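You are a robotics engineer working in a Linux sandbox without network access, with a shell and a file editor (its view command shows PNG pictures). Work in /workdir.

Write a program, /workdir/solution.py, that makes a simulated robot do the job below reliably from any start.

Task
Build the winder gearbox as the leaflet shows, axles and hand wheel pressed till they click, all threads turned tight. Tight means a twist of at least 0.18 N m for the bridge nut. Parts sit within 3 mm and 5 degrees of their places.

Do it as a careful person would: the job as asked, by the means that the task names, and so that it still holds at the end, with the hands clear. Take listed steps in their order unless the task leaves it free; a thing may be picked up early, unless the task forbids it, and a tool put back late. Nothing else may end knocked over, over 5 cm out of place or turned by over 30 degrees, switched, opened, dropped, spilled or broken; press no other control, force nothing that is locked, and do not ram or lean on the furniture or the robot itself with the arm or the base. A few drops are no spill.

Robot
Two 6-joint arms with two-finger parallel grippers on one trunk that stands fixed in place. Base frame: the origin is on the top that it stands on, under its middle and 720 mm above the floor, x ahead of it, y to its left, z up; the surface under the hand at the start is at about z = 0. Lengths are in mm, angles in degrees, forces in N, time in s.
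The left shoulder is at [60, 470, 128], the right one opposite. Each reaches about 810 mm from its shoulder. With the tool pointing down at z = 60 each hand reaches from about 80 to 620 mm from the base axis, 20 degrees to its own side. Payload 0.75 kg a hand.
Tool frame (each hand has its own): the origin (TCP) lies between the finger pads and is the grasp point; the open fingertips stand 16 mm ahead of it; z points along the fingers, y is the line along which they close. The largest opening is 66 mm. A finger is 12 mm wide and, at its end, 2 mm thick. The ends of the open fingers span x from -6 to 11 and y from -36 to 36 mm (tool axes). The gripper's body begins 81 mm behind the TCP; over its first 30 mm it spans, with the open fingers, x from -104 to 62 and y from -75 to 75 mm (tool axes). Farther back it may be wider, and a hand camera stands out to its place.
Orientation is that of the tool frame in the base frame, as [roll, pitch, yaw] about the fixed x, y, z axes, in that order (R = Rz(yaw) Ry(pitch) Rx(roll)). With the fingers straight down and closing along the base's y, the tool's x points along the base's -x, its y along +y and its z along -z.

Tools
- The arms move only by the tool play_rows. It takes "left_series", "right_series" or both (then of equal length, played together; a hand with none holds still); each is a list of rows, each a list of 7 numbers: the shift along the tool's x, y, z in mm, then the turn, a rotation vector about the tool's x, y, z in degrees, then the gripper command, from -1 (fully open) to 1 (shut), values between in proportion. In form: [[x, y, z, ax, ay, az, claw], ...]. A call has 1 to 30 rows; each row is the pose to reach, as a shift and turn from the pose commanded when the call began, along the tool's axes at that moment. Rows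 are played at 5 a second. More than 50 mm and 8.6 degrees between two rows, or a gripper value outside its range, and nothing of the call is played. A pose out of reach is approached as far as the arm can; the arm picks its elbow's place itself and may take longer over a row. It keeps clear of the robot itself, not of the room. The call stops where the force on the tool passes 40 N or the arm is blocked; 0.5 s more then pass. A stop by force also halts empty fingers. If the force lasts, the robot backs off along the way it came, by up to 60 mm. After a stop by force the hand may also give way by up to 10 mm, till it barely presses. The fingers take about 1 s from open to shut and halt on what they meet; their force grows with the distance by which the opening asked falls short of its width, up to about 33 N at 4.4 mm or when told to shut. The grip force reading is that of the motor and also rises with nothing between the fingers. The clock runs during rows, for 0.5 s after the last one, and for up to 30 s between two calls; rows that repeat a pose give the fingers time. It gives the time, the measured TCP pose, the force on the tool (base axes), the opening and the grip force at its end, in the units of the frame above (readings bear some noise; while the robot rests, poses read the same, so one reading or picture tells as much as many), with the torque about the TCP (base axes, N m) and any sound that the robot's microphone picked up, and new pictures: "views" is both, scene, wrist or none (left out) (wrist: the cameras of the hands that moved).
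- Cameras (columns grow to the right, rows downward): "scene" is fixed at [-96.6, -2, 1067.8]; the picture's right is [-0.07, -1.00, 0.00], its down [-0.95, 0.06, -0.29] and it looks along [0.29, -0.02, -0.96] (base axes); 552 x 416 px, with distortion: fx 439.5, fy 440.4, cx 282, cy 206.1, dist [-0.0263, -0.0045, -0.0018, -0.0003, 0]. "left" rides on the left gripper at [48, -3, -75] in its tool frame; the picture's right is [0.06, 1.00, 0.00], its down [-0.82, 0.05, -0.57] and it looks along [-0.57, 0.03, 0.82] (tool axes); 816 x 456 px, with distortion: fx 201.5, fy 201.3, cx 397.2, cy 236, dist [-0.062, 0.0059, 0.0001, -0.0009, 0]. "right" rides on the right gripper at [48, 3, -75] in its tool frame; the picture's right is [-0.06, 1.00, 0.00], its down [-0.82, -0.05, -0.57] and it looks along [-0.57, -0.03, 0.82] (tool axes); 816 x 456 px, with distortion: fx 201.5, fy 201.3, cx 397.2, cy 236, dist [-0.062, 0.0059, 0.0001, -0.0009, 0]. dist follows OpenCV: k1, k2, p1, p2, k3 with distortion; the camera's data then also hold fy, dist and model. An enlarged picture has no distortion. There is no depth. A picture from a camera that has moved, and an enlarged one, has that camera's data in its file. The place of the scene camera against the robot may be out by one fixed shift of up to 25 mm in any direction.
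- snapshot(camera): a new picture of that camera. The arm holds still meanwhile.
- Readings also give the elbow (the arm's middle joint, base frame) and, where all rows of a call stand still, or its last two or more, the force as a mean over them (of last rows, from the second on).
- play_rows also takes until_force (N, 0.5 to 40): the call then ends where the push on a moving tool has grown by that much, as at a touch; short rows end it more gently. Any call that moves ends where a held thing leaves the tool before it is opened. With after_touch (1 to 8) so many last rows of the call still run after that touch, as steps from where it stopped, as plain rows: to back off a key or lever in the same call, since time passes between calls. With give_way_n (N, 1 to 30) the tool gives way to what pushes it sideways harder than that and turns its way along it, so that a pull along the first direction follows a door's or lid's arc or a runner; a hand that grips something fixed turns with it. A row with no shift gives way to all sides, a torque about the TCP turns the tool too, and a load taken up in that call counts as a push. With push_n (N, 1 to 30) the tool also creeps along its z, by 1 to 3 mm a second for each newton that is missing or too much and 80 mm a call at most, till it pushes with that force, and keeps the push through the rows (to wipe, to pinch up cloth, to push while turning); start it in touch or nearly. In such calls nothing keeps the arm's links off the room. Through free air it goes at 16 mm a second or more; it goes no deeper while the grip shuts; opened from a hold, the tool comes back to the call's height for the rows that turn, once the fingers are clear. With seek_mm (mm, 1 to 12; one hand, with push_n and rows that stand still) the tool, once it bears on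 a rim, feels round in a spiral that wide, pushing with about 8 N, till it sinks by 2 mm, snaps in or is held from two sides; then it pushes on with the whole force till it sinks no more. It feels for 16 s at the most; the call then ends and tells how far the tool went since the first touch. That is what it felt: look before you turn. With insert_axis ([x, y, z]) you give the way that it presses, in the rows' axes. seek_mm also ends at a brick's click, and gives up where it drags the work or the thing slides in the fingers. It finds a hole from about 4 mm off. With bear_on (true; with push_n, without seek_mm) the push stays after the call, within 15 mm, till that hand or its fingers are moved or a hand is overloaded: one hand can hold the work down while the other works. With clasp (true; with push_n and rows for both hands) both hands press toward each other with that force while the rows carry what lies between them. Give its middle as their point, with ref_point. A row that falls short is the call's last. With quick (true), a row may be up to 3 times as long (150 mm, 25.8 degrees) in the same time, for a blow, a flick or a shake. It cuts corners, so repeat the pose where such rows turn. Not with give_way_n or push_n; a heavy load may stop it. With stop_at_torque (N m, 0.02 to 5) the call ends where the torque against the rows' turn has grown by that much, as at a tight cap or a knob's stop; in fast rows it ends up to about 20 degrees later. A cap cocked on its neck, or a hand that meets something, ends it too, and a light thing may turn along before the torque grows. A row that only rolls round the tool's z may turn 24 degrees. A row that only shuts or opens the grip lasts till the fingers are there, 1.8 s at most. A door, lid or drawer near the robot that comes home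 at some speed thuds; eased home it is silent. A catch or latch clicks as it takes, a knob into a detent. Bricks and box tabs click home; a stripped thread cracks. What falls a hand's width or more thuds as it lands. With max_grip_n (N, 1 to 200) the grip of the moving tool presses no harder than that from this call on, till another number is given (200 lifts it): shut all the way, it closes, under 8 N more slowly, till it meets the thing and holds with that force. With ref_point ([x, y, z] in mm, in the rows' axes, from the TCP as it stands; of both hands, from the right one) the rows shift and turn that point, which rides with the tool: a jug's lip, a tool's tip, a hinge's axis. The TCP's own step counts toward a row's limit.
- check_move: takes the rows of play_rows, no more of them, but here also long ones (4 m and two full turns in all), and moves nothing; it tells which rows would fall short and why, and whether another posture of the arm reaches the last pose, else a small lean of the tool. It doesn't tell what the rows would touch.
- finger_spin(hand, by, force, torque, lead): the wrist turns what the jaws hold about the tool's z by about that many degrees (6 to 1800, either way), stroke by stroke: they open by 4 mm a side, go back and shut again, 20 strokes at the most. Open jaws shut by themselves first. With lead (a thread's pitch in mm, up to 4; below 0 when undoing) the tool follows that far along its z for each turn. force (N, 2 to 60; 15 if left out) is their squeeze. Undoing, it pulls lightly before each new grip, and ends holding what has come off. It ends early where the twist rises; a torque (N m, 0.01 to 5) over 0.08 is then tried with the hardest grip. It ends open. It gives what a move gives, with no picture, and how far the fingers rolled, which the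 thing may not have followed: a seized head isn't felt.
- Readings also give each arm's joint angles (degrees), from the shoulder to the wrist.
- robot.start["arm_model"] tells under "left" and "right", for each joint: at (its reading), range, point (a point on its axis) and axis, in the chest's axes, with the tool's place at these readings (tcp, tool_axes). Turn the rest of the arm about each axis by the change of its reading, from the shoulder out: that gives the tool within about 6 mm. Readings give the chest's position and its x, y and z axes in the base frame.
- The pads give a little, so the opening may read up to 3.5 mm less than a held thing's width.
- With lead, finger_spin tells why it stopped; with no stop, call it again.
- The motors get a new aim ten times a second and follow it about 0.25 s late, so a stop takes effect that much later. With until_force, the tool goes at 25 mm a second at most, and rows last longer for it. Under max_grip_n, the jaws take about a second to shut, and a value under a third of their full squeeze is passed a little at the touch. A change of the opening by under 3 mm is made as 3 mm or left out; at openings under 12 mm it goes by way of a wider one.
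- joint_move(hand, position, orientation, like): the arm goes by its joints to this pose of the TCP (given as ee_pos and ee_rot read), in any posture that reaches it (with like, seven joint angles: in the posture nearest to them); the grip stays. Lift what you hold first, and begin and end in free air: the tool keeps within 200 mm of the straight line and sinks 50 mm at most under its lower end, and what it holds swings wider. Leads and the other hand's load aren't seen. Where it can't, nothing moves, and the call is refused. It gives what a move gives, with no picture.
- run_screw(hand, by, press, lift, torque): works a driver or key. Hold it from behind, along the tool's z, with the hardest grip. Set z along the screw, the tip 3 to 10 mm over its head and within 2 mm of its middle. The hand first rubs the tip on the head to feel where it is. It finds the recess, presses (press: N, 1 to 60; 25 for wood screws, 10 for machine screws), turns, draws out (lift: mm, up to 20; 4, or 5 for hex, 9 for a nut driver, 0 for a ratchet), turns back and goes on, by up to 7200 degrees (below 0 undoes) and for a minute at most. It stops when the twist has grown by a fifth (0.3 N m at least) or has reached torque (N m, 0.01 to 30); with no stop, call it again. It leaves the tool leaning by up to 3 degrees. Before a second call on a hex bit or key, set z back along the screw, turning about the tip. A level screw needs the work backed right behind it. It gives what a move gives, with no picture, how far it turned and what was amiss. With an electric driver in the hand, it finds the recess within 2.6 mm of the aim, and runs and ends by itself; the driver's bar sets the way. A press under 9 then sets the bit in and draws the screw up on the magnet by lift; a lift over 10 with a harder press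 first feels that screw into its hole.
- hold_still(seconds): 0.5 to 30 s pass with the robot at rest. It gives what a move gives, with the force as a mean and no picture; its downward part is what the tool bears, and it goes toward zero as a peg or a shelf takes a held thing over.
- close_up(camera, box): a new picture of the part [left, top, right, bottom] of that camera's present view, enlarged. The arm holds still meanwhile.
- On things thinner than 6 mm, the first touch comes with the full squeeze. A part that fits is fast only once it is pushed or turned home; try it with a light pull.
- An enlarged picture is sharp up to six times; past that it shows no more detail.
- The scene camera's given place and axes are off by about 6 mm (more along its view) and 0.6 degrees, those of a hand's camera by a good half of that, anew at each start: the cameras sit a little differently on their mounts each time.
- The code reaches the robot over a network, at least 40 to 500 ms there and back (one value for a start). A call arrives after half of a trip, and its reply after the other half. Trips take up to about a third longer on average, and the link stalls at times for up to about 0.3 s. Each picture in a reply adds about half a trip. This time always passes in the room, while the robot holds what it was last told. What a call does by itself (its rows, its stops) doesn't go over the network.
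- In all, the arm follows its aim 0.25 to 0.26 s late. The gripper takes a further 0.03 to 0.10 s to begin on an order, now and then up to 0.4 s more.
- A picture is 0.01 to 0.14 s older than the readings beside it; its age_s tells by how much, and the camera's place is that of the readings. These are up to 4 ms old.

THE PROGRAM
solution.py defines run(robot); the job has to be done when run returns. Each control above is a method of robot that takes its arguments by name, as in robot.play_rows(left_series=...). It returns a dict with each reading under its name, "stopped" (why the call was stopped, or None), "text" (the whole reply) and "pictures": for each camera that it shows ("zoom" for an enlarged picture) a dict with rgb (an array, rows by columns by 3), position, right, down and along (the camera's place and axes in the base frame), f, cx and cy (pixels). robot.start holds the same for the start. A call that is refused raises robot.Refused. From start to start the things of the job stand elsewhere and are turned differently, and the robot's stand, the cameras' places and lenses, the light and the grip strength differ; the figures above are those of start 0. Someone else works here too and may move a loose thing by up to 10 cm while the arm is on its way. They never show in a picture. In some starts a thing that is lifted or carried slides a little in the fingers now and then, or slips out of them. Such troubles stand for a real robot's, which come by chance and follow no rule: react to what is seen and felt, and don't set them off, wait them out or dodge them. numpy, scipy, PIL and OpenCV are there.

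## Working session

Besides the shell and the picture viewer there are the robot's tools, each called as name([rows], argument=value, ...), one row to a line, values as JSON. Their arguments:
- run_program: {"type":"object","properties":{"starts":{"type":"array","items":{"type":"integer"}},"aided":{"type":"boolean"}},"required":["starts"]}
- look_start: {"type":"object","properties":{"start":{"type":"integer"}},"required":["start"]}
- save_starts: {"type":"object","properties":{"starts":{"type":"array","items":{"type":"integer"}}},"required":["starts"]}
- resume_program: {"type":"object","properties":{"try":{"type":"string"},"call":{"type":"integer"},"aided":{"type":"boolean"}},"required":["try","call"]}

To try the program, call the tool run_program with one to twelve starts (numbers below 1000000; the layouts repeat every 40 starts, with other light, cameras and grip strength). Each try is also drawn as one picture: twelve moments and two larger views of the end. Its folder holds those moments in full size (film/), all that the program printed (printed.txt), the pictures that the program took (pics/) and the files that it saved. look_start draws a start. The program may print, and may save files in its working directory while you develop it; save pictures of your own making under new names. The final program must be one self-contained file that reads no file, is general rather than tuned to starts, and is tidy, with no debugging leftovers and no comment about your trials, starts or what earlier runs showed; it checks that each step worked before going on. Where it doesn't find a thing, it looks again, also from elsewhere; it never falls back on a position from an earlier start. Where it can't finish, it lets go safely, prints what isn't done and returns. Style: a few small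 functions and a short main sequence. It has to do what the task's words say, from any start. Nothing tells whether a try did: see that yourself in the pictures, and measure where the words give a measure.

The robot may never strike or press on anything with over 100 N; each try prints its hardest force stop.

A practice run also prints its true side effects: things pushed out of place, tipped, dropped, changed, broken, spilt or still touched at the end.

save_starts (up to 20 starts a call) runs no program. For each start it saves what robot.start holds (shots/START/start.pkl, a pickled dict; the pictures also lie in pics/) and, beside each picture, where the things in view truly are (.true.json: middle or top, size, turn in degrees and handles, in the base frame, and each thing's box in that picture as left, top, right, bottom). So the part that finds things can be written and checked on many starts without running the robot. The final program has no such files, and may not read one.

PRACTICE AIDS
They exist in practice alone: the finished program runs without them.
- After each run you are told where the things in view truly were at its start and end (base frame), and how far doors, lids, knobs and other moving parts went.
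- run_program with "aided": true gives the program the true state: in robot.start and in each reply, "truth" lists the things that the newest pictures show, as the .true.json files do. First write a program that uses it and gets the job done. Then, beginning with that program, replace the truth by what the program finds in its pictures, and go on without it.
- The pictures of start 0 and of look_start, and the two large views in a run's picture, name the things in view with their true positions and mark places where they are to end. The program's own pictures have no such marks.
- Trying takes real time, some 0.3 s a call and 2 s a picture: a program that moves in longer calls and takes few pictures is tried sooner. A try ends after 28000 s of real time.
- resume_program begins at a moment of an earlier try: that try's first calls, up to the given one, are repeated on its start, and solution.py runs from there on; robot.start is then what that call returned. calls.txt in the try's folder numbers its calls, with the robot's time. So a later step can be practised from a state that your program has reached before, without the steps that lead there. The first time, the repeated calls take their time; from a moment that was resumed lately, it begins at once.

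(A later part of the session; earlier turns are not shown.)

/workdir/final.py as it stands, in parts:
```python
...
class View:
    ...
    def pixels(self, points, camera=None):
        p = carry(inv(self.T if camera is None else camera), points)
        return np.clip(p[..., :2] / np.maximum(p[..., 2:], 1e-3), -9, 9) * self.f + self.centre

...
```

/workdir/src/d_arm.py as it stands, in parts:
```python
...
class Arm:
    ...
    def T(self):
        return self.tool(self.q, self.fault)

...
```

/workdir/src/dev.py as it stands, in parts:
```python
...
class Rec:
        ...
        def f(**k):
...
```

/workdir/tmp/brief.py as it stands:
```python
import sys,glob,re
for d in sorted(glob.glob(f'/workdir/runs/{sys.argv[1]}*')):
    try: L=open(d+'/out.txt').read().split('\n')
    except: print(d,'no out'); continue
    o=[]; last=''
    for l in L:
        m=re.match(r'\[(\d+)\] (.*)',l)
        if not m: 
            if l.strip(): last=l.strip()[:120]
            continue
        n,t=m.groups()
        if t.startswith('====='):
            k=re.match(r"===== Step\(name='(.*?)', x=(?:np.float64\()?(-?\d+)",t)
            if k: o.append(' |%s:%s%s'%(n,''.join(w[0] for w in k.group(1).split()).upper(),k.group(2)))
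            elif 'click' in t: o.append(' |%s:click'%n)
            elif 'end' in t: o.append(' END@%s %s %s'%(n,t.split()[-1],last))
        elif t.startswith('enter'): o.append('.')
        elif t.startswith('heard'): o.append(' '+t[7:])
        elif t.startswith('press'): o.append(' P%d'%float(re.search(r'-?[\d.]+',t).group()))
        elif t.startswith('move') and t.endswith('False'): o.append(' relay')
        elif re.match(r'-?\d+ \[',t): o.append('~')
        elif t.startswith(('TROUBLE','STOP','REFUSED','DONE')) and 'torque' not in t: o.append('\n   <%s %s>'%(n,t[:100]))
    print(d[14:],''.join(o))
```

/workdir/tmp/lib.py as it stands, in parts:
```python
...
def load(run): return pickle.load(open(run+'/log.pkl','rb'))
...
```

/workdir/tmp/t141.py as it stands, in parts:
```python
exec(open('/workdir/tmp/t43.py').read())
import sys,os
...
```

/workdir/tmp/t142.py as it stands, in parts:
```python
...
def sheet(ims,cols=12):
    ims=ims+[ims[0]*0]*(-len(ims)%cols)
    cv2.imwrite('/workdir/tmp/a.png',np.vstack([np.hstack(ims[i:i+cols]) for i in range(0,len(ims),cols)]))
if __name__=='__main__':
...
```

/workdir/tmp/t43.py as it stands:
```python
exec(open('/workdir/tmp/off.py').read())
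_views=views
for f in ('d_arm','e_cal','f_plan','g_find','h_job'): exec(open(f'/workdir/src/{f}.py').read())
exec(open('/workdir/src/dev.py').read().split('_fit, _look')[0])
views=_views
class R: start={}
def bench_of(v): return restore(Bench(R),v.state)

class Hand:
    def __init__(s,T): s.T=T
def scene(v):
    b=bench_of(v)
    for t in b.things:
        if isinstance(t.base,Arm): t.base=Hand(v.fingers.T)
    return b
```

run_program(starts=[48,49,50,51,52,53,54,55])

```text
start 48: the program ran to its end; ended at 1553 s after 627 calls; force stops 0; side effects: none; picture: runs/091_start48/film.png
truly, at the start (base frame, mm): gearbox bed middle [287.0, -13.0, 39.0], turned -91.0 degrees; short spacer middle [296.0, 424.0, 4.0], turned -78.0 degrees; medium spacer middle [287.0, 227.0, 9.0], turned -65.0 degrees; long spacer middle [324.0, 286.0, 13.0], turned -64.0 degrees; input gear middle [318.0, -413.0, 34.0], turned -102.0 degrees; double gear middle [193.0, -479.0, 9.0], turned -145.0 degrees; double gear middle [356.0, -315.0, 9.0], turned -136.0 degrees; double gear middle [222.0, -195.0, 9.0], turned 143.0 degrees; output gear middle [119.0, -266.0, 10.0], turned -4.0 degrees; pillar middle [94.0, 177.0, 24.0], turned 152.0 degrees; pillar middle [365.0, 101.0, 24.0], turned -11.0 degrees; gearbox bridge middle [386.0, -109.0, 15.0], turned -87.0 degrees; gear axle middle [400.0, 314.0, 38.0], turned -88.0 degrees; gear axle middle [401.0, 276.0, 38.0], turned -88.0 degrees; gear axle middle [402.0, 238.0, 38.0], turned -88.0 degrees; gear axle middle [403.0, 200.0, 38.0], turned -88.0 degrees
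truly, at the end (base frame, mm): gearbox bed middle [287.0, -13.0, 39.0], turned -91.0 degrees; short spacer middle [287.0, -13.0, 20.0], turned -153.0 degrees; medium spacer middle [286.0, -50.0, 25.0], turned -110.0 degrees; long spacer middle [286.0, -86.0, 29.0], turned -107.0 degrees; input gear middle [288.0, 60.0, 50.0], turned -19.0 degrees; double gear middle [287.0, -13.0, 33.0], turned -43.0 degrees; double gear middle [343.0, -132.0, 11.0], turned -135.0 degrees; double gear middle [288.0, 23.0, 25.0], turned 173.0 degrees; output gear middle [119.0, -266.0, 10.0], turned -4.0 degrees; pillar middle [94.0, 177.0, 24.0], turned 152.0 degrees; pillar middle [365.0, 101.0, 24.0], turned -11.0 degrees; gearbox bridge middle [386.0, -109.0, 15.0], turned -87.0 degrees; gear axle middle [286.0, -86.0, 38.0], turned -106.0 degrees; gear axle middle [286.0, -49.0, 38.0], turned -103.0 degrees; gear axle middle [288.0, 23.0, 38.0], turned 14.0 degrees; gear axle middle [287.0, -13.0, 38.0], turned 14.0 degrees
Setback: stopped in row 8 (right hand): the held thing left the tool; the commanded pose is now the measured one
Setback: the double gear is not to be seen
Setback: the double gear is not to be seen
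Setback: the double gear is not to be seen
Setback: the double gear is not to be seen
Setback: the double gear is not to be seen
Setback: the double gear is not to be seen
Not done: fitting the double gear, fitting the output gear, fitting the pillar, fitting the pillar, fitting the bridge, fitting the nut, fitting the nut, fitting the hand wheel

start 49: the program ran to its end; ended at 1795 s after 843 calls; force stops 0; side effects: none; picture: runs/091_start49/film.png
truly, at the start (base frame, mm): gearbox bed middle [244.0, 49.0, 39.0], turned -87.0 degrees; short spacer middle [154.0, 235.0, 4.0], turned -29.0 degrees; medium spacer middle [118.0, 199.0, 9.0], turned 96.0 degrees; long spacer middle [108.0, 163.0, 13.0], turned -16.0 degrees; input gear middle [244.0, -230.0, 34.0], turned -96.0 degrees; double gear middle [141.0, -13.0, 9.0], turned -69.0 degrees; double gear middle [227.0, -442.0, 9.0], turned -15.0 degrees; double gear middle [197.0, -156.0, 9.0], turned -130.0 degrees; output gear middle [268.0, -315.0, 10.0], turned 120.0 degrees; pillar middle [261.0, 245.0, 24.0], turned -131.0 degrees; pillar middle [155.0, 176.0, 24.0], turned 125.0 degrees; gearbox bridge middle [343.0, -59.0, 15.0], turned -95.0 degrees; gear axle middle [333.0, 374.0, 38.0], turned -90.0 degrees; gear axle middle [333.0, 336.0, 38.0], turned -90.0 degrees; gear axle middle [333.0, 298.0, 38.0], turned -90.0 degrees; gear axle middle [333.0, 260.0, 38.0], turned -90.0 degrees
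truly, at the end (base frame, mm): gearbox bed middle [243.0, 48.0, 39.0], turned -88.0 degrees; short spacer middle [243.0, 48.0, 20.0], turned -45.0 degrees; long spacer middle [246.0, -25.0, 29.0], turned -17.0 degrees; input gear middle [240.0, 121.0, 50.0], turned -34.0 degrees; double gear middle [242.0, 85.0, 25.0], turned -54.0 degrees; double gear middle [245.0, 12.0, 42.0], turned 139.0 degrees; double gear middle [243.0, 48.0, 33.0], turned -120.0 degrees; output gear middle [246.0, -25.0, 53.0], turned 160.0 degrees; pillar middle [248.0, -67.0, 40.0], turned 178.0 degrees; pillar middle [238.0, 164.0, 40.0], turned 139.0 degrees; gearbox bridge middle [244.0, 48.0, 67.0], turned -88.0 degrees; gear axle middle [240.0, 121.0, 38.0], turned -72.0 degrees; gear axle middle [242.0, 85.0, 38.0], turned -72.0 degrees; gear axle middle [243.0, 48.0, 38.0], turned -75.0 degrees; gear axle middle [245.0, 12.0, 38.0], turned -32.0 degrees; gear axle middle [246.0, -24.0, 38.0], turned -31.0 degrees
The gearbox is built.

start 50: the program ran to its end; ended at 1678 s after 739 calls; force stops 0; side effects: none; picture: runs/091_start50/film.png
truly, at the start (base frame, mm): gearbox bed middle [226.0, -46.0, 39.0], turned 56.0 degrees; short spacer middle [279.0, 308.0, 4.0], turned 179.0 degrees; medium spacer middle [288.0, 211.0, 9.0], turned -175.0 degrees; long spacer middle [183.0, 133.0, 13.0], turned -179.0 degrees; input gear middle [223.0, -366.0, 34.0], turned -56.0 degrees; double gear middle [344.0, -289.0, 9.0], turned -36.0 degrees; double gear middle [221.0, -504.0, 9.0], turned 119.0 degrees; double gear middle [349.0, -370.0, 9.0], turned -170.0 degrees; output gear middle [187.0, -246.0, 10.0], turned -129.0 degrees; pillar middle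 [272.0, 146.0, 24.0], turned 173.0 degrees; pillar middle [257.0, 254.0, 24.0], turned 91.0 degrees; gearbox bridge middle [401.0, -63.0, 15.0], turned -90.0 degrees; gear axle middle [405.0, 350.0, 38.0], turned -89.0 degrees; gear axle middle [405.0, 312.0, 38.0], turned -89.0 degrees; gear axle middle [406.0, 274.0, 38.0], turned -89.0 degrees; gear axle middle [406.0, 236.0, 38.0], turned -89.0 degrees
truly, at the end (base frame, mm): gearbox bed middle [225.0, -45.0, 39.0], turned 56.0 degrees; short spacer middle [225.0, -45.0, 20.0], turned 91.0 degrees; medium spacer middle [245.0, -15.0, 25.0], turned 109.0 degrees; input gear middle [185.0, -106.0, 50.0], turned -16.0 degrees; double gear middle [205.0, -76.0, 25.0], turned -13.0 degrees; double gear middle [245.0, -15.0, 42.0], turned 107.0 degrees; double gear middle [225.0, -45.0, 33.0], turned -134.0 degrees; output gear middle [265.0, 15.0, 53.0], turned -134.0 degrees; pillar middle [289.0, 51.0, 40.0], turned 109.0 degrees; pillar middle [161.0, -141.0, 40.0], turned 63.0 degrees; gearbox bridge middle [225.0, -46.0, 67.0], turned 56.0 degrees; gear axle middle [185.0, -106.0, 38.0], turned -117.0 degrees; gear axle middle [205.0, -76.0, 38.0], turned -118.0 degrees; gear axle middle [266.0, 15.0, 38.0], turned -14.0 degrees; gear axle middle [245.0, -15.0, 38.0], turned 58.0 degrees; gear axle middle [225.0, -45.0, 38.0], turned 91.0 degrees
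The gearbox is built.

start 51: the program ran to its end; ended at 1665 s after 824 calls; force stops 0; side effects: none; picture: runs/091_start51/film.png
truly, at the start (base frame, mm): gearbox bed middle [259.0, 16.0, 39.0], turned -95.0 degrees; short spacer middle [131.0, 115.0, 4.0], turned 46.0 degrees; medium spacer middle [124.0, 254.0, 9.0], turned -97.0 degrees; long spacer middle [166.0, 318.0, 13.0], turned -7.0 degrees; input gear middle [272.0, -182.0, 34.0], turned 105.0 degrees; double gear middle [193.0, -171.0, 9.0], turned -115.0 degrees; double gear middle [292.0, -497.0, 9.0], turned 39.0 degrees; double gear middle [98.0, -216.0, 9.0], turned -129.0 degrees; output gear middle [368.0, -351.0, 10.0], turned -104.0 degrees; pillar middle [224.0, 257.0, 24.0], turned -29.0 degrees; pillar middle [176.0, 257.0, 24.0], turned 68.0 degrees; gearbox bridge middle [355.0, -43.0, 15.0], turned -97.0 degrees; gear axle middle [348.0, 328.0, 38.0], turned -71.0 degrees; gear axle middle [360.0, 292.0, 38.0], turned -71.0 degrees; gear axle middle [373.0, 256.0, 38.0], turned -71.0 degrees; gear axle middle [385.0, 220.0, 38.0], turned -71.0 degrees
truly, at the end (base frame, mm): gearbox bed middle [258.0, 18.0, 39.0], turned -95.0 degrees; long spacer middle [252.0, -54.0, 29.0], turned 6.0 degrees; input gear middle [265.0, 90.0, 50.0], turned 129.0 degrees; double gear middle [262.0, 54.0, 25.0], turned -102.0 degrees; double gear middle [255.0, -18.0, 42.0], turned 106.0 degrees; double gear middle [259.0, 18.0, 33.0], turned -136.0 degrees; output gear middle [252.0, -54.0, 53.0], turned -135.0 degrees; pillar middle [249.0, -97.0, 40.0], turned -44.0 degrees; pillar middle [268.0, 133.0, 40.0], turned 57.0 degrees; gearbox bridge middle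 [259.0, 18.0, 67.0], turned -95.0 degrees; gear axle middle [252.0, -54.0, 38.0], turned -87.0 degrees; gear axle middle [255.0, -18.0, 38.0], turned -80.0 degrees; gear axle middle [258.0, 18.0, 38.0], turned -71.0 degrees; gear axle middle [261.0, 54.0, 38.0], turned 177.0 degrees; gear axle middle [264.0, 91.0, 38.0], turned 19.0 degrees; bridge nut middle [249.0, -97.0, 77.0], turned -13.0 degrees
The gearbox is built.

start 52: the program ran to its end; ended at 1634 s after 750 calls; force stops 0; side effects: none; picture: runs/091_start52/film.png
truly, at the start (base frame, mm): gearbox bed middle [203.0, 41.0, 39.0], turned -93.0 degrees; short spacer middle [227.0, 352.0, 4.0], turned -31.0 degrees; medium spacer middle [185.0, 319.0, 9.0], turned -103.0 degrees; long spacer middle [279.0, 286.0, 13.0], turned -163.0 degrees; input gear middle [115.0, -162.0, 34.0], turned 7.0 degrees; double gear middle [256.0, -194.0, 9.0], turned -90.0 degrees; double gear middle [341.0, -147.0, 9.0], turned 163.0 degrees; double gear middle [92.0, -233.0, 9.0], turned 129.0 degrees; output gear middle [296.0, -334.0, 10.0], turned 96.0 degrees; pillar middle [255.0, 319.0, 24.0], turned 118.0 degrees; pillar middle [125.0, 371.0, 24.0], turned 141.0 degrees; gearbox bridge middle [319.0, 32.0, 15.0], turned -74.0 degrees; gear axle middle [336.0, 380.0, 38.0], turned -90.0 degrees; gear axle middle [336.0, 342.0, 38.0], turned -90.0 degrees; gear axle middle [336.0, 304.0, 38.0], turned -90.0 degrees; gear axle middle [335.0, 266.0, 38.0], turned -90.0 degrees
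truly, at the end (base frame, mm): gearbox bed middle [202.0, 43.0, 39.0], turned -93.0 degrees; short spacer middle [202.0, 43.0, 20.0], turned -77.0 degrees; medium spacer middle [201.0, 6.0, 25.0], turned -146.0 degrees; long spacer middle [199.0, -30.0, 29.0], turned 167.0 degrees; double gear middle [204.0, 79.0, 25.0], turned -73.0 degrees; double gear middle [201.0, 6.0, 42.0], turned 56.0 degrees; double gear middle [202.0, 43.0, 33.0], turned 123.0 degrees; output gear middle [199.0, -30.0, 53.0], turned 133.0 degrees; pillar middle [208.0, 158.0, 40.0], turned 89.0 degrees; pillar middle [196.0, -73.0, 40.0], turned -61.0 degrees; gearbox bridge middle [202.0, 43.0, 67.0], turned -93.0 degrees; gear axle middle [206.0, 115.0, 38.0], turned -34.0 degrees; gear axle middle [204.0, 79.0, 38.0], turned -46.0 degrees; gear axle middle [202.0, 43.0, 38.0], turned -46.0 degrees; gear axle middle [200.0, 6.0, 38.0], turned -46.0 degrees; gear axle middle [199.0, -30.0, 38.0], turned -32.0 degrees
The gearbox is built.

start 53: the program ran to its end; ended at 1816 s after 770 calls; force stops 0; side effects: none; picture: runs/091_start53/film.png
truly, at the start (base frame, mm): gearbox bed middle [202.0, 51.0, 39.0], turned -90.0 degrees; short spacer middle [110.0, 137.0, 4.0], turned 0.0 degrees; medium spacer middle [337.0, 144.0, 9.0], turned -2.0 degrees; long spacer middle [63.0, 310.0, 13.0], turned -69.0 degrees; input gear middle [194.0, -231.0, 34.0], turned 24.0 degrees; double gear middle [339.0, -121.0, 9.0], turned -59.0 degrees; double gear middle [283.0, -271.0, 9.0], turned -26.0 degrees; double gear middle [225.0, -133.0, 9.0], turned 178.0 degrees; output gear middle [232.0, -354.0, 10.0], turned -5.0 degrees; pillar middle [170.0,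 313.0, 24.0], turned -90.0 degrees; pillar middle [69.0, 167.0, 24.0], turned -8.0 degrees; gearbox bridge middle [287.0, 104.0, 15.0], turned -94.0 degrees; gear axle middle [356.0, 434.0, 38.0], turned -92.0 degrees; gear axle middle [355.0, 396.0, 38.0], turned -92.0 degrees; gear axle middle [353.0, 358.0, 38.0], turned -92.0 degrees; gear axle middle [352.0, 320.0, 38.0], turned -92.0 degrees
truly, at the end (base frame, mm): gearbox bed middle [201.0, 49.0, 39.0], turned -91.0 degrees; medium spacer middle [201.0, 13.0, 25.0], turned 1.0 degrees; input gear middle [202.0, 122.0, 50.0], turned 64.0 degrees; double gear middle [201.0, 13.0, 42.0], turned -113.0 degrees; double gear middle [202.0, 86.0, 25.0], turned -4.0 degrees; double gear middle [201.0, 49.0, 33.0], turned -164.0 degrees; output gear middle [201.0, -24.0, 53.0], turned 41.0 degrees; pillar middle [202.0, 164.0, 40.0], turned -94.0 degrees; pillar middle [201.0, -66.0, 40.0], turned -1.0 degrees; gearbox bridge middle [202.0, 50.0, 67.0], turned -90.0 degrees; gear axle middle [202.0, 122.0, 38.0], turned -37.0 degrees; gear axle middle [202.0, 86.0, 38.0], turned -46.0 degrees; gear axle middle [201.0, 49.0, 38.0], turned -48.0 degrees; gear axle middle [201.0, 13.0, 38.0], turned -45.0 degrees; gear axle middle [201.0, -24.0, 38.0], turned 86.0 degrees; bridge nut middle [202.0, 164.0, 77.0], turned -41.0 degrees
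Setback: stopped in row 1 (left hand): the held thing left the tool; the commanded pose is now the measured one
The gearbox is built.

start 54: the program ran to its end; ended at 1563 s after 781 calls; force stops 0; side effects: none; picture: runs/091_start54/film.png
truly, at the start (base frame, mm): gearbox bed middle [252.0, -23.0, 39.0], turned 69.0 degrees; short spacer middle [114.0, 94.0, 4.0], turned 94.0 degrees; medium spacer middle [320.0, 143.0, 9.0], turned -77.0 degrees; long spacer middle [300.0, 384.0, 13.0], turned -156.0 degrees; input gear middle [163.0, -345.0, 34.0], turned 106.0 degrees; double gear middle [203.0, -272.0, 9.0], turned 120.0 degrees; double gear middle [373.0, -429.0, 9.0], turned 29.0 degrees; double gear middle [343.0, -237.0, 9.0], turned 11.0 degrees; output gear middle [100.0, -205.0, 10.0], turned -4.0 degrees; pillar middle [154.0, 153.0, 24.0], turned 96.0 degrees; pillar middle [319.0, 219.0, 24.0], turned 170.0 degrees; gearbox bridge middle [382.0, -59.0, 15.0], turned -91.0 degrees; gear axle middle [381.0, 313.0, 38.0], turned -93.0 degrees; gear axle middle [380.0, 275.0, 38.0], turned -93.0 degrees; gear axle middle [378.0, 237.0, 38.0], turned -93.0 degrees; gear axle middle [376.0, 199.0, 38.0], turned -93.0 degrees
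truly, at the end (base frame, mm): gearbox bed middle [251.0, -23.0, 39.0], turned 69.0 degrees; medium spacer middle [264.0, 11.0, 25.0], turned -137.0 degrees; long spacer middle [277.0, 45.0, 29.0], turned 115.0 degrees; input gear middle [225.0, -91.0, 50.0], turned 119.0 degrees; double gear middle [251.0, -23.0, 33.0], turned 126.0 degrees; double gear middle [264.0, 11.0, 42.0], turned -64.0 degrees; double gear middle [238.0, -57.0, 25.0], turned 15.0 degrees; output gear middle [277.0, 45.0, 53.0], turned -14.0 degrees; pillar middle [211.0, -130.0, 40.0], turned 83.0 degrees; pillar middle [292.0, 84.0, 40.0], turned 112.0 degrees; gearbox bridge middle [251.0, -23.0, 67.0], turned 69.0 degrees; gear axle middle [277.0, 45.0, 38.0], turned -56.0 degrees; gear axle middle [264.0, 11.0, 38.0], turned 71.0 degrees; gear axle middle [251.0, -23.0, 38.0], turned -63.0 degrees; gear axle middle [238.0, -57.0, 38.0], turned 131.0 degrees; gear axle middle [225.0, -91.0, 38.0], turned 132.0 degrees
Setback: the double gear is not where it was
The gearbox is built.

start 55: the program ran to its end; ended at 1619 s after 784 calls; force stops 0; side effects: none; picture: runs/091_start55/film.png
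truly, at the start (base frame, mm): gearbox bed middle [261.0, 2.0, 39.0], turned -91.0 degrees; short spacer middle [236.0, 223.0, 4.0], turned 10.0 degrees; medium spacer middle [333.0, 110.0, 9.0], turned -99.0 degrees; long spacer middle [136.0, 65.0, 13.0], turned -103.0 degrees; input gear middle [408.0, -523.0, 34.0], turned -164.0 degrees; double gear middle [279.0, -417.0, 9.0], turned 42.0 degrees; double gear middle [341.0, -337.0, 9.0], turned -94.0 degrees; double gear middle [182.0, -279.0, 9.0], turned -84.0 degrees; output gear middle [172.0, -181.0, 10.0], turned -63.0 degrees; pillar middle [297.0, 442.0, 24.0], turned 140.0 degrees; pillar middle [99.0, 304.0, 24.0], turned -144.0 degrees; gearbox bridge middle [391.0, -13.0, 15.0], turned -82.0 degrees; gear axle middle [342.0, 343.0, 38.0], turned -78.0 degrees; gear axle middle [350.0, 306.0, 38.0], turned -78.0 degrees; gear axle middle [358.0, 269.0, 38.0], turned -78.0 degrees; gear axle middle [366.0, 231.0, 38.0], turned -78.0 degrees
truly, at the end (base frame, mm): gearbox bed middle [261.0, 3.0, 39.0], turned -91.0 degrees; short spacer middle [261.0, 2.0, 20.0], turned -20.0 degrees; medium spacer middle [260.0, -34.0, 25.0], turned -125.0 degrees; long spacer middle [259.0, -70.0, 29.0], turned -104.0 degrees; input gear middle [262.0, 75.0, 50.0], turned -92.0 degrees; double gear middle [262.0, 39.0, 25.0], turned 104.0 degrees; double gear middle [260.0, -34.0, 42.0], turned -57.0 degrees; double gear middle [261.0, 2.0, 33.0], turned -69.0 degrees; output gear middle [259.0, -70.0, 53.0], turned -48.0 degrees; pillar middle [258.0, -113.0, 40.0], turned 83.0 degrees; gearbox bridge middle [261.0, 3.0, 67.0], turned -91.0 degrees; gear axle middle [259.0, -70.0, 38.0], turned -121.0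 degrees; gear axle middle [260.0, -34.0, 38.0], turned -102.0 degrees; gear axle middle [262.0, 75.0, 38.0], turned -112.0 degrees; gear axle middle [262.0, 39.0, 38.0], turned -106.0 degrees; bridge nut middle [263.0, 118.0, 77.0], turned -92.0 degrees
The gearbox is built.
```

```bash
cd /workdir; python3 tmp/brief.py 091 | fold -w 250; for s in 48 49 50 51 52 53 54 55; do echo $s $(grep "tight " runs/091_start$s/out.txt | cut -d' ' -f3,4) $(grep "RES round" runs/091_start$s/out.txt); done; grep -n -B14 -A25 "left the tool" runs/091_start48/out.txt | cut -c1-160 | head -70
```

```text
091_start48  |71:A72. snap |103:A36. snap |127:A0. snap |160:A-36. snap |184:A-72. snap |210:SS0 pop. |229:click P0 snap |244:MS36 pop. |269:click P36 snap |282:LS72 relay pop. |323:click P72 snap |334:IG-72 relay. |376:DG-36. pop. |404:click P-36 sn
ap |419:DG0
   <431 STOP stopped in row 8 (right hand): the held thing left the tool; the commanded pose is now the meas>
   <431 TROUBLE stopped in row 8 (right hand): the held thing left the tool; the commanded pose is now the m> |459:DG0 pop. |480:click P0 snap |491:DG36
   <491 TROUBLE the double gear is not to be seen> |518:DG36
   <518 TROUBLE the double gear is not to be seen> |544:DG36
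   <544 TROUBLE the double gear is not to be seen> |570:DG36
   <570 TROUBLE the double gear is not to be seen> |596:DG36
   <596 TROUBLE the double gear is not to be seen> |622:DG36
   <622 TROUBLE the double gear is not to be seen>
   <627 TROUBLE undone ['fitting the double gear', 'fitting the output gear']> END@627 1552.60 
091_start49  |72:A72. snap |100:A36. snap |125:A0. snap |153:A-36. snap |176:A-72. snap |199:SS0. |218:MS36 pop. |239:click P36 snap |253:LS72 pop. |276:click P72 snap |289:IG-72 relay. |329:DG-36 pop. |349:click P-36 snap |361:DG0. |382:DG36 pop. |4
05:click P36 snap |417:OG72 pop. |436:click P72 snap |450:P-115. |473:P115. |496:B0. pop |524:click P0 P-36 P36 pop P36 snap P72 snap |614:N-115. |684:N115 relay. |779:HW-72 relay |824:click P-72 snap
   <843 DONE> END@843 1795.00 
091_start50  |74:A-72. snap |100:A-36. snap |125:A0.. snap |158:A36. snap |182:A72. snap |206:SS0. pop |227:click P0 snap |240:MS36 pop. |262:click P36 snap |273:LS72. |292:IG-72. |316:DG-36 pop. |335:click P-36 snap |348:DG0. pop |371:click P0 snap 
|380:DG36 pop. |401:click P36 snap |413:OG72. |435:P-115 relay. |476:P115. |499:B0. |526:N-115 relay. |618:N115. |693:HW-72 |719:click P-72 snap
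   <739 DONE> END@739 1677.60 
091_start51  |75:A72. snap |108:A36. snap |134:A0. snap |157:A-36. snap |184:A-72. snap |212:SS0. |232:MS36. pop snap.. pop |272:click P36 snap |286:LS72 pop. |307:click P72 snap |319:IG-72 relay. |360:DG-36 pop. |382:click P-36 snap |394:DG0. |415:D
G36 pop. |434:click P36 snap |446:OG72 pop. |465:click P72 snap |477:P-115. |499:P115 relay. |537:B0. |561:N-115. |649:N115 relay. |742:HW-72 relay |805:click P-72 snap
   <824 DONE> END@824 1665.20 
091_start52  |73:A72. snap |93:A36. snap |119:A0. snap |143:A-36. snap |167:A-72. snap |191:SS0. |210:MS36 pop. |229:click P36 snap |243:LS72 pop. |265:click P72 snap |274:IG-72 relay. |319:DG-36 pop. |341:click P-36 snap |358:DG0. |379:DG36 pop. |40
2:click P36 snap |414:OG72 pop. |437:click P72 snap |447:P-115. |469:P115. |496:B0. |518:N-115. |593:N115 relay. |682:HW-72 relay |735:click P-72 snap
   <750 DONE> END@750 1634.20 
091_start53  |75:A72. snap |99:A36. snap |123:A0. snap |150:A-36. snap |173:A-72. snap |196:SS0
   <205 STOP stopped in row 1 (left hand): the held thing left the tool; the commanded pose is now the measu>
   <205 TROUBLE stopped in row 1 (left hand): the held thing left the tool; the commanded pose is now the me> |245:SS0. |267:MS36 pop. |286:click P36 snap |296:LS72. pop |320:click P72 snap |331:IG-72 relay. |372:DG-36. pop |395:click P-36 snap |407:
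DG0. |430:DG36 pop. |449:click P36 snap |463:OG72 pop. |482:click P72 snap |495:P-115. |515:P115. |536:B0. |558:N-115. |626:N115 relay. |711:HW-72 relay |751:click P-72 snap
   <770 DONE> END@770 1816.00 
091_start54  |75:A-72.. snap |106:A-36. snap |129:A0. snap |151:A36. snap |178:A72. snap |202:SS0. |222:MS36 pop. |242:click P36 snap |254:LS72 pop. |273:click P72 snap |289:IG-72. |311:DG-36
   <316 TROUBLE the double gear is not where it was> |343:DG-36 pop. |365:click P-36 snap |378:DG0. |402:DG36 pop. |426:click P36 snap |438:OG72 pop. |459:click P72 snap |473:P-115 relay. |512:P115. |533:B0. |558:N-115 relay. |647:N115. |729:HW-72 |7
60:click P-72 snap
   <781 DONE> END@781 1563.10 
091_start55  |76:A72. snap |99:A36.. snap |135:A0. snap |157:A-36. snap |180:A-72. snap |206:SS0 pop. |225:click P0 snap |237:MS36 pop. |259:click P36 snap |269:LS72 pop. |288:click P72 snap |299:IG-72. |320:DG-36 pop. |345:click P-36 snap |360:DG0 p
op. |383:click P0 snap |396:DG36 pop. |418:click P36 snap |433:OG72 pop. |455:click P72 snap |467:P-115. |490:P115 relay. |530:B0. |551:N-115. |625:N115 relay. |717:HW-72 relay |764:click P-72 snap
   <784 DONE> END@784 1619.10 
48
49 2167.66 0.42 2162.86 0.44
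50 2165.38 0.46 2168.37 0.45
51 2314.24 0.41 2165.46 0.43
52 2170.76 0.47 2165.61 0.43
53 2168.38 0.47 2166.25 0.45
54 2163.65 0.47 2161.82 0.44
55 2166.57 0.41 2164.89 0.44
362-[414]   bear 3.15 [-0.    0.16  0.05  0.09 -0.01 -0.02] [-3.7, 4.7, 3.2] [-0.05, 0.03, 0.01] [ 0.67  1.81 -0.63]
363-[415]   bear 4.49 [ 0.01  0.02 -0.08  0.01 -0.14  0.  ] [2.1, -4.3, 9.1] [0.13, 0.18, -0.02] [ 1.22  1.07 -0.45]
364-[416]   bear 7.64 [-0.01  0.01 -0.04 -0.01  0.23 -0.  ] [-2.6, 5.3, 8.0] [0.03, 0.02, -0.01] [ 0.77  1.61 -0.33]
365-[417] heard: snap
366-[417]   bear 10.78 [-0.01  0.19 -0.33 -0.01  0.34  0.01] [-5.0, 9.6, 10.5] [-0.08, -0.08, 0.02] [ 0.74  1.45 -0.31]
367-[417] click True 10.78 [-5.0, 9.6, 10.5] [ 0.74  1.45 -0.31]
368-[417] pushed [0.88 1.37 0.33]
369-[419] ===== Step(name='double gear', x=0, z=25, entry=70) t 935.30
370-[419] move double gear [ 363.08 -312.57    0.  ] 0.21 right (0, 240, 255) True
371-[423] unhindered 6 0
372-[424]   fit settle 317 0.95 [ 0.06 -0.16  1.02  0.16]
373-[426]   fit settle 301 0.97 [-0.31 -0.63  0.77 -0.04]
374-[428] gripped 25.50 [-0.28 -0.13 11.07]
375-[430] ===== held t 957.40
376:[431] STOP stopped in row 8 (right hand): the held thing left the tool; the commanded pose is now the measured one
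377:[431] SLIP? stopped in row 8 (right hand): the held thing left the tool; the commanded pose is now the measured one 0.00
378:[431] TROUBLE stopped in row 8 (right hand): the held thing left the tool; the commanded pose is now the measured one
379-[459] bed there 0.55
380-[459] bed elsewhere 0.54 [-1.2   0.39 -0.    0.    0.   -0.5 ]
381-[459] found rack 0.63 [398.52 244.73   0.  ] -88.30
382-[459] found bridge 0.58 [ 389.49 -105.56   12.  ] -86.00
383-[459] found double gear 0.31 [ 199.66 -476.47    0.  ] 22.50
384-[459] found output gear 0.42 [ 124.04 -264.89    0.  ] 11.25
385-[459] found hand wheel 0.58 [ 300.85 -522.54    0.  ] 0.00
386-[459] found pillar 0.59 [365.09 104.61   0.  ] 0.00
387-[459] found pillar 0.55 [ 94.89 177.67   0.  ] 0.00
388-[459] found nut 0.63 [234.2  200.33   0.  ] 22.50
389-[459] found nut 0.57 [160.7  147.83   0.  ] 7.50
390-[459] ===== Step(name='double gear', x=0, z=25, entry=70) t 1021.20
391-[459] move double gear [ 199.66 -476.47    0.  ] 2.57 right (-8, 180, 285) True
392-[461] unhindered 6 0
393-[462]   fit settle 317 0.95 [ 0.29  0.06  0.42 -1.64]
394-[464]   fit settle 300 0.95 [-0.16 -0.25  0.29 -0.1 ]
395-[466] gripped 26.00 [-2.04  1.51 11.18]
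396-[468] ===== held t 1067.10
397-[471]   fit see_held 252 0.96 [-0.15 -0.01  0.01  0.24]
398-[471] held 0.78 0.75 [ 0.04 -0.08 -0.24] [ 0.14 -0.06  0.01]
399-[471]   fit see_bed 377 0.76 [ 0.01  0.67  0.1  -0.08]
400-[471]   fit see_bed 386 0.63 [ 0.51  0.68 -0.05 -0.05]
401-[471]   bed 0.54
402-[472]   centre [-0.2   0.88]
403-[473]   centre [-0.2  -1.92]
```

View /workdir/runs/091_start48/film.png

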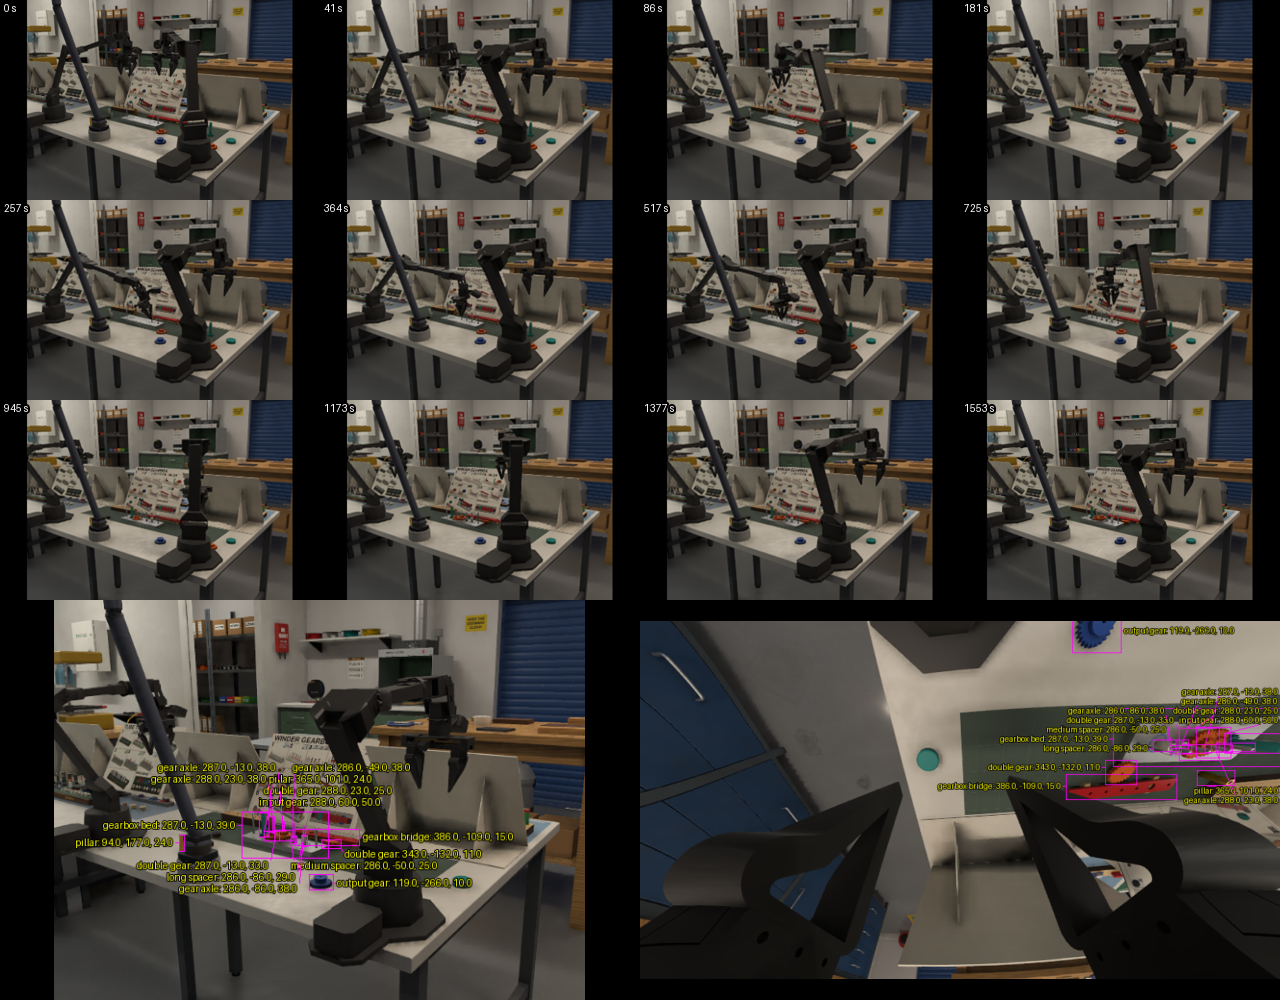

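```bash
cd /workdir && for d in runs/0[6-9]*; do f=$d/out.txt; [ -f $f ] || continue; awk -v d=$d '/ move /{m=$0} /STOP.*left the tool/{print d, $1, substr(m,1,60), substr($0,index($0,"row"),8)}' $f; done; ls runs | grep -c "^0[89]"; cat src/a_math.py | sed -n 1,121p
```

```text
runs/077_start11 [867]  row 1 (l
runs/083_start14 [634] [549] move nut [175.   0.   0.] 0.00 right (0, 255, 240) Tru row 1 (r
runs/086_start18 [727] [650] move nut [284.79 205.75   0.  ] 0.01 left (0, 135, 120 row 1 (l
runs/086_start24 [1077] [996] move hand wheel [ 334.17 -498.95    0.  ] 0.13 right ( row 4 (l
runs/086_start26 [542] [532] move pillar [175.   0.   0.] 0.02 right (0, 255, 255)  row 3 (r
runs/086_start26 [622] [612] move bridge [355.86  19.71  12.  ] 2.43 left (0, np.fl row 3 (l
runs/088_start12 [1006] [928] move nut [ 86.8  140.94   0.  ] 2.07 left (0, 90, 105) row 3 (l
runs/091_start48 [431] [419] move double gear [ 363.08 -312.57    0.  ] 0.21 right  row 8 (r
runs/091_start53 [205] [196] move short spacer [106.73 139.68   0.36] 0.03 left (0, row 1 (l
51
import re
from collections import namedtuple
from itertools import product

import cv2
import numpy as np
from numpy.linalg import inv, norm
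from scipy.ndimage import gaussian_filter1d
from scipy.optimize import least_squares
from scipy.spatial.transform import Rotation

UP = np.array([0.0, 0.0, 1.0])

# ---------------------------------------------------------------- poses (mm, degrees)


def pose(place=(0, 0, 0), turn=(0, 0, 0)):
    """A 4 x 4 pose from a place and a rotation vector."""
    T = np.eye(4)
    T[:3, :3] = cv2.Rodrigues(np.radians(np.array(turn, float)))[0]
    T[:3, 3] = place
    return T


def shift(x, y, z):
    return pose((x, y, z))


def spin(axis, angle):
    return pose(turn=np.eye(3)[axis] * angle)


def twist(x):
    return pose(x[:3], x[3:6])


def untwist(T):
    return np.r_[T[:3, 3], Rotation.from_matrix(T[:3, :3]).as_rotvec(degrees=True)]


def carry(T, points):
    return np.asarray(points, float) @ T[:3, :3].T + T[:3, 3]


def unit(v):
    return v / (norm(v, axis=-1, keepdims=True) + 1e-12)


def heading(v):
    return np.degrees(np.arctan2(v[1], v[0]))


def wrap(angle):
    return (angle + 180) % 360 - 180


def downward(place, yaw, lean=0):
    """Fingers down, the camera on the side `yaw`; `lean` tips the fingers away from it."""
    return pose(place, (0, 0, yaw)) @ spin(0, 180) @ spin(1, -lean)


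# ---------------------------------------------------------------- arm geometry

SHOULDER = np.array([60.0, 470.0, 128.0])
ELBOW, FOREARM, HAND = np.array([59.55, 0, 300]), 300.0, 199.7
UPPER_ARM, CRANK = norm(ELBOW), heading(ELBOW[::-2])
STIFFNESS = np.array([1.4, 4.5, 3.8, 0.78, 1.55, 0.2])  # N m per degree
FRICTION = np.array([0.35, 0.65, 0.6, 0.2, 0.2, 0.35])  # degrees that a joint trails its aim
SHOULDER_ALONE = np.eye(6)[1]
MOUNT = {1: twist([47.6, -2.9, -74.1, -28.07, -26.45, 83.63]),
         -1: twist([48.0, 3.05, -74.7, -26.86, -28.53, 90.21])}


def links(q, side):
    """The frames after each joint: waist, shoulder, elbow, forearm roll, wrist pitch, tool roll."""
    frames = [pose(SHOULDER * [1, side, 1], (0, 0, q[0]))]
    for step in (spin(1, q[1]), pose(ELBOW, (0, q[2] - 90, 0)),
                 pose((FOREARM, 0, 0), (q[3], 0, 0)), spin(1, q[4]),
                 spin(1, 90) @ pose((0, 0, HAND), (0, 0, q[5]))):
        frames.append(frames[-1] @ step)
    return frames


def tool_at(q, side):
    return links(q, side)[-1]


def wrist_of(T, side):
    return T[:3, 3] - HAND * T[:3, 2] - SHOULDER * [1, side, 1]


def joints_for(T, side):
    wrist = wrist_of(T, side)
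    span = norm(wrist)

    def corner(a, b, c):
        return np.degrees(np.arccos(np.clip((a * a + b * b - c * c) / (2 * a * b), -1, 1)))

    waist = heading(wrist)
    shoulder = heading((wrist[2], norm(wrist[:2]))) - corner(UPPER_ARM, span, FOREARM) - CRANK
    elbow = 180 - corner(UPPER_ARM, FOREARM, span) + CRANK
    rest = inv(spin(2, waist) @ spin(1, shoulder + elbow - 90)) @ T @ spin(1, -90)
    return np.r_[waist, shoulder, elbow, Rotation.from_matrix(rest[:3, :3]).as_euler("XYX", degrees=True)]


def levers(q, side, point):
    """Which way and how far this point moves for a degree of each joint."""
    return np.radians([np.cross(frame[:3, axis], point - frame[:3, 3])
                       for frame, axis in zip(links(q, side), (2, 1, 1, 0, 1, 2))])


def leads(q, side, point, force):
    """How far each motor's aim must lead its joint for the arm to exert this force at this point."""
    return np.degrees(levers(q, side, point)) @ force / 1000 / STIFFNESS


def sag(q):
    """How far each motor's aim must lead its joint to bear the arm's weight."""
    upper, fore = np.sin(np.radians([q[1] + CRANK, q[1] + q[2]]))
    hand = leads(q, 1, carry(tool_at(q, 1), -100 * UP), 5.2 * UP)
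    return hand - (0, 0.1 * upper + 0.53 * fore, 0.22 * fore, 0, 0, 0)
```

```bash
cd /workdir && cat > tmp/t146.py <<'EOF'
exec(open('/workdir/tmp/t43.py').read())
run=sys.argv[1]; lo,hi=map(int,sys.argv[2:4]); p=np.array(list(map(float,sys.argv[4:7])))
ims=[]
for v in views(run):
    if not lo<=v.n<=hi: continue
    c=v.pixels(p)
    if not (0<c[0]<v.size[0] and 0<c[1]<v.size[1]): continue
    s=v.f[0]/norm(v.T[:3,3]-p); k=450/(130*s)
    im=(255*((v.rgb[...,::-1]-8)/255)**0.7).astype(np.uint8)
    im=cv2.warpAffine(im,np.array([[k,0,225-k*c[0]],[0,k,225-k*c[1]]]),(450,450),flags=cv2.INTER_CUBIC); cv2.putText(im,'%d %s'%(v.n,v.who),(5,20),0,0.7,(0,255,255),2); ims.append(im)
ims=ims[:8]; ims+=[ims[0]*0]*(-len(ims)%4)
cv2.imwrite('/workdir/tmp/a.png',np.vstack([np.hstack(ims[i:i+4]) for i in range(0,len(ims),4)]))
EOF
python3 tmp/t146.py 091_start48 432 545 345 -130 11
```

```text
(no output)
```

View /workdir/tmp/a.png

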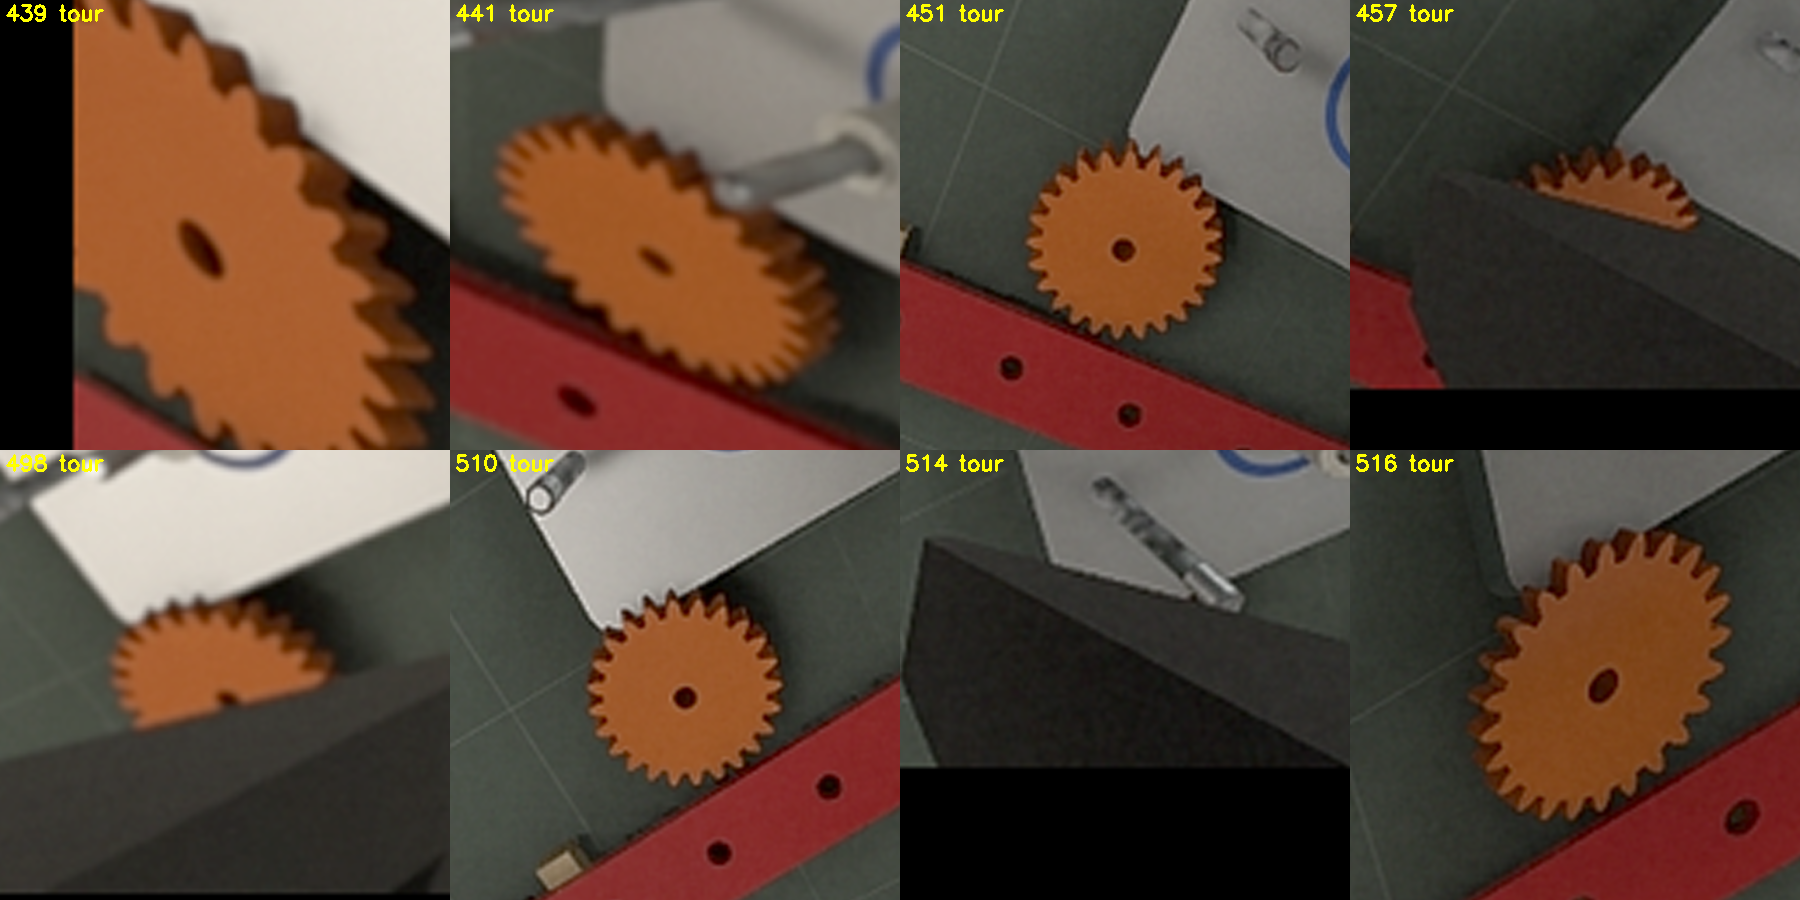

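```bash
cd /workdir && cp -r src old/src_v14 && python3 - <<'EOF'
import pickle
L=pickle.load(open('runs/091_start48/log.pkl','rb'))
m=L[0][2]['arm_model']['left']
for j in (m['joints'] if 'joints' in m else m): print(j if isinstance(j,dict) else (j,m[j]))
EOF
cat src/e_cal.py | sed -n 40,86p; cat tmp/mk.sh tmp/full.sh; ls runs/091_start49/m*settle.jpg | tail -8
```

```text
('at', [60.79, 21.21, 0.0, 51.82, 0.03, 108.23, 60.51])
('range', [[-175.0, 175.0], [-104.0, 70.0], [0.0, 0.0], [2.0, 178.0], [-175.0, 175.0], [-105.0, 126.0], [-175.0, 175.0]])
('point', [[60.0, 470.0, -48.0], [60.0, 470.0, 0.0], [60.0, 470.0, 0.0], [140.1, 326.8, 258.2], [233.4, 159.8, 316.5], [280.1, 76.4, 345.7], [278.9, 78.3, 241.0]])
('axis', [[0.0, 0.0, -1.0], [0.8728, 0.488, 0.0], [0.0, 0.0, 0.0], [0.8728, 0.488, 0.0], [-0.4668, 0.8348, -0.2918], [0.8729, 0.4879, -0.0006], [0.0113, -0.019, 0.9998]])
('slides', [False, False, False, False, False, False, False])
('tcp', [277.9, 80.2, 146.0])
('tool_axes', [[-0.9999, 0.0041, 0.0106], [0.0043, 0.9998, 0.0189], [-0.0105, 0.019, -0.9998]])
    return found


def find_bed(bench):
    """Places the bed roughly, by its two rings."""
    rings = {}
    for view in bench.tour():
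        rings.update(find_rings(view))
        if len(rings) == 2:
            teal, blue = (rings[x] for x in sorted(rings))
            bench.bed.at = pose((teal + blue) / 2 * [1, 1, 0], (0, 0, heading(blue - teal)))
            return
    raise Trouble("the bed is not to be seen")


def calibrate(bench):
    """Looks at the bed from many postures to learn where the hands truly are."""
    bed, sights = bench.bed, []
    for arm in bench.arms:
        arm.fault = np.zeros(12)
    find_bed(bench)
    for arm in bench.arms:
        bench.make_way(arm)
        for back, height, roll, lean in ((70, 200, 0, 0), (40, 150, 70, 0), (40, 150, -70, 0), (160, 130, 0, 25),
                                         (0, 210, 140 * arm.side, 0)):
            away = (bed.place - SHOULDER * [1, arm.side, 0]) * [1, 1, 0]
            place = bed.place - unit(away) * max(back, norm(away) - 500) + UP * height
            place[0] = min(place[0], 330)
            arm.travel(downward(place, heading(away) + 180 + roll, lean), rest=4)
            if not arm.fingers_seen:
                arm.find_fingers()
            view = arm.look(bed.cage(25))
            rings = find_rings(view)
            if rings:
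                points, seen = np.repeat([[(x, 0, BED_TOP) for x in rings], list(rings.values())], 2, axis=1)
                scale = norm(seen[0] - view.T[:3, 3]) / view.f[0]
                sights.append(Sight(arm, arm.q, view, points, view.pixels(seen), np.tile(np.eye(2), (len(rings), 1)) * scale))
                adjust(bench.arms, bed, sights)
    for reach in (2.5, 1.5, 1.0, 0.7) if sights else ():
        for i, s in enumerate(sights):
            edges = s.view.outline([bed], bench.things)
            sights[i] = Sight(*s[:3], carry(inv(bed.T), edges[:, :3]), *trace(s.view, edges, reach))
        adjust(bench.arms, bed, sights)
    P('calibrated', np.array([support(s.view, [bed]) for s in sights]), bench.arms[0].fault[:6], bench.arms[1].fault[:6], untwist(bed.T))
    if any(sum(s.arm is arm and support(s.view, [bed]) > 0.3 for s in sights) < 3 for arm in bench.arms):
        raise Trouble("the hands' pictures of the bed do not agree")
    bench.calibrated = True
cd /workdir; cat src/[a-w]_*.py src/dev.py src/x_exp.py - > solution.py
cd /workdir; sh tmp/mk.sh <<'EOF'
@guarded
def run(robot):
    rb, arms, bench = begin(robot)
    main(bench)
EOF
runs/091_start49/m688_settle.jpg
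runs/091_start49/m690_settle.jpg
runs/091_start49/m707_settle.jpg
runs/091_start49/m709_settle.jpg
runs/091_start49/m782_settle.jpg
runs/091_start49/m784_settle.jpg
runs/091_start49/m801_settle.jpg
runs/091_start49/m803_settle.jpg
```

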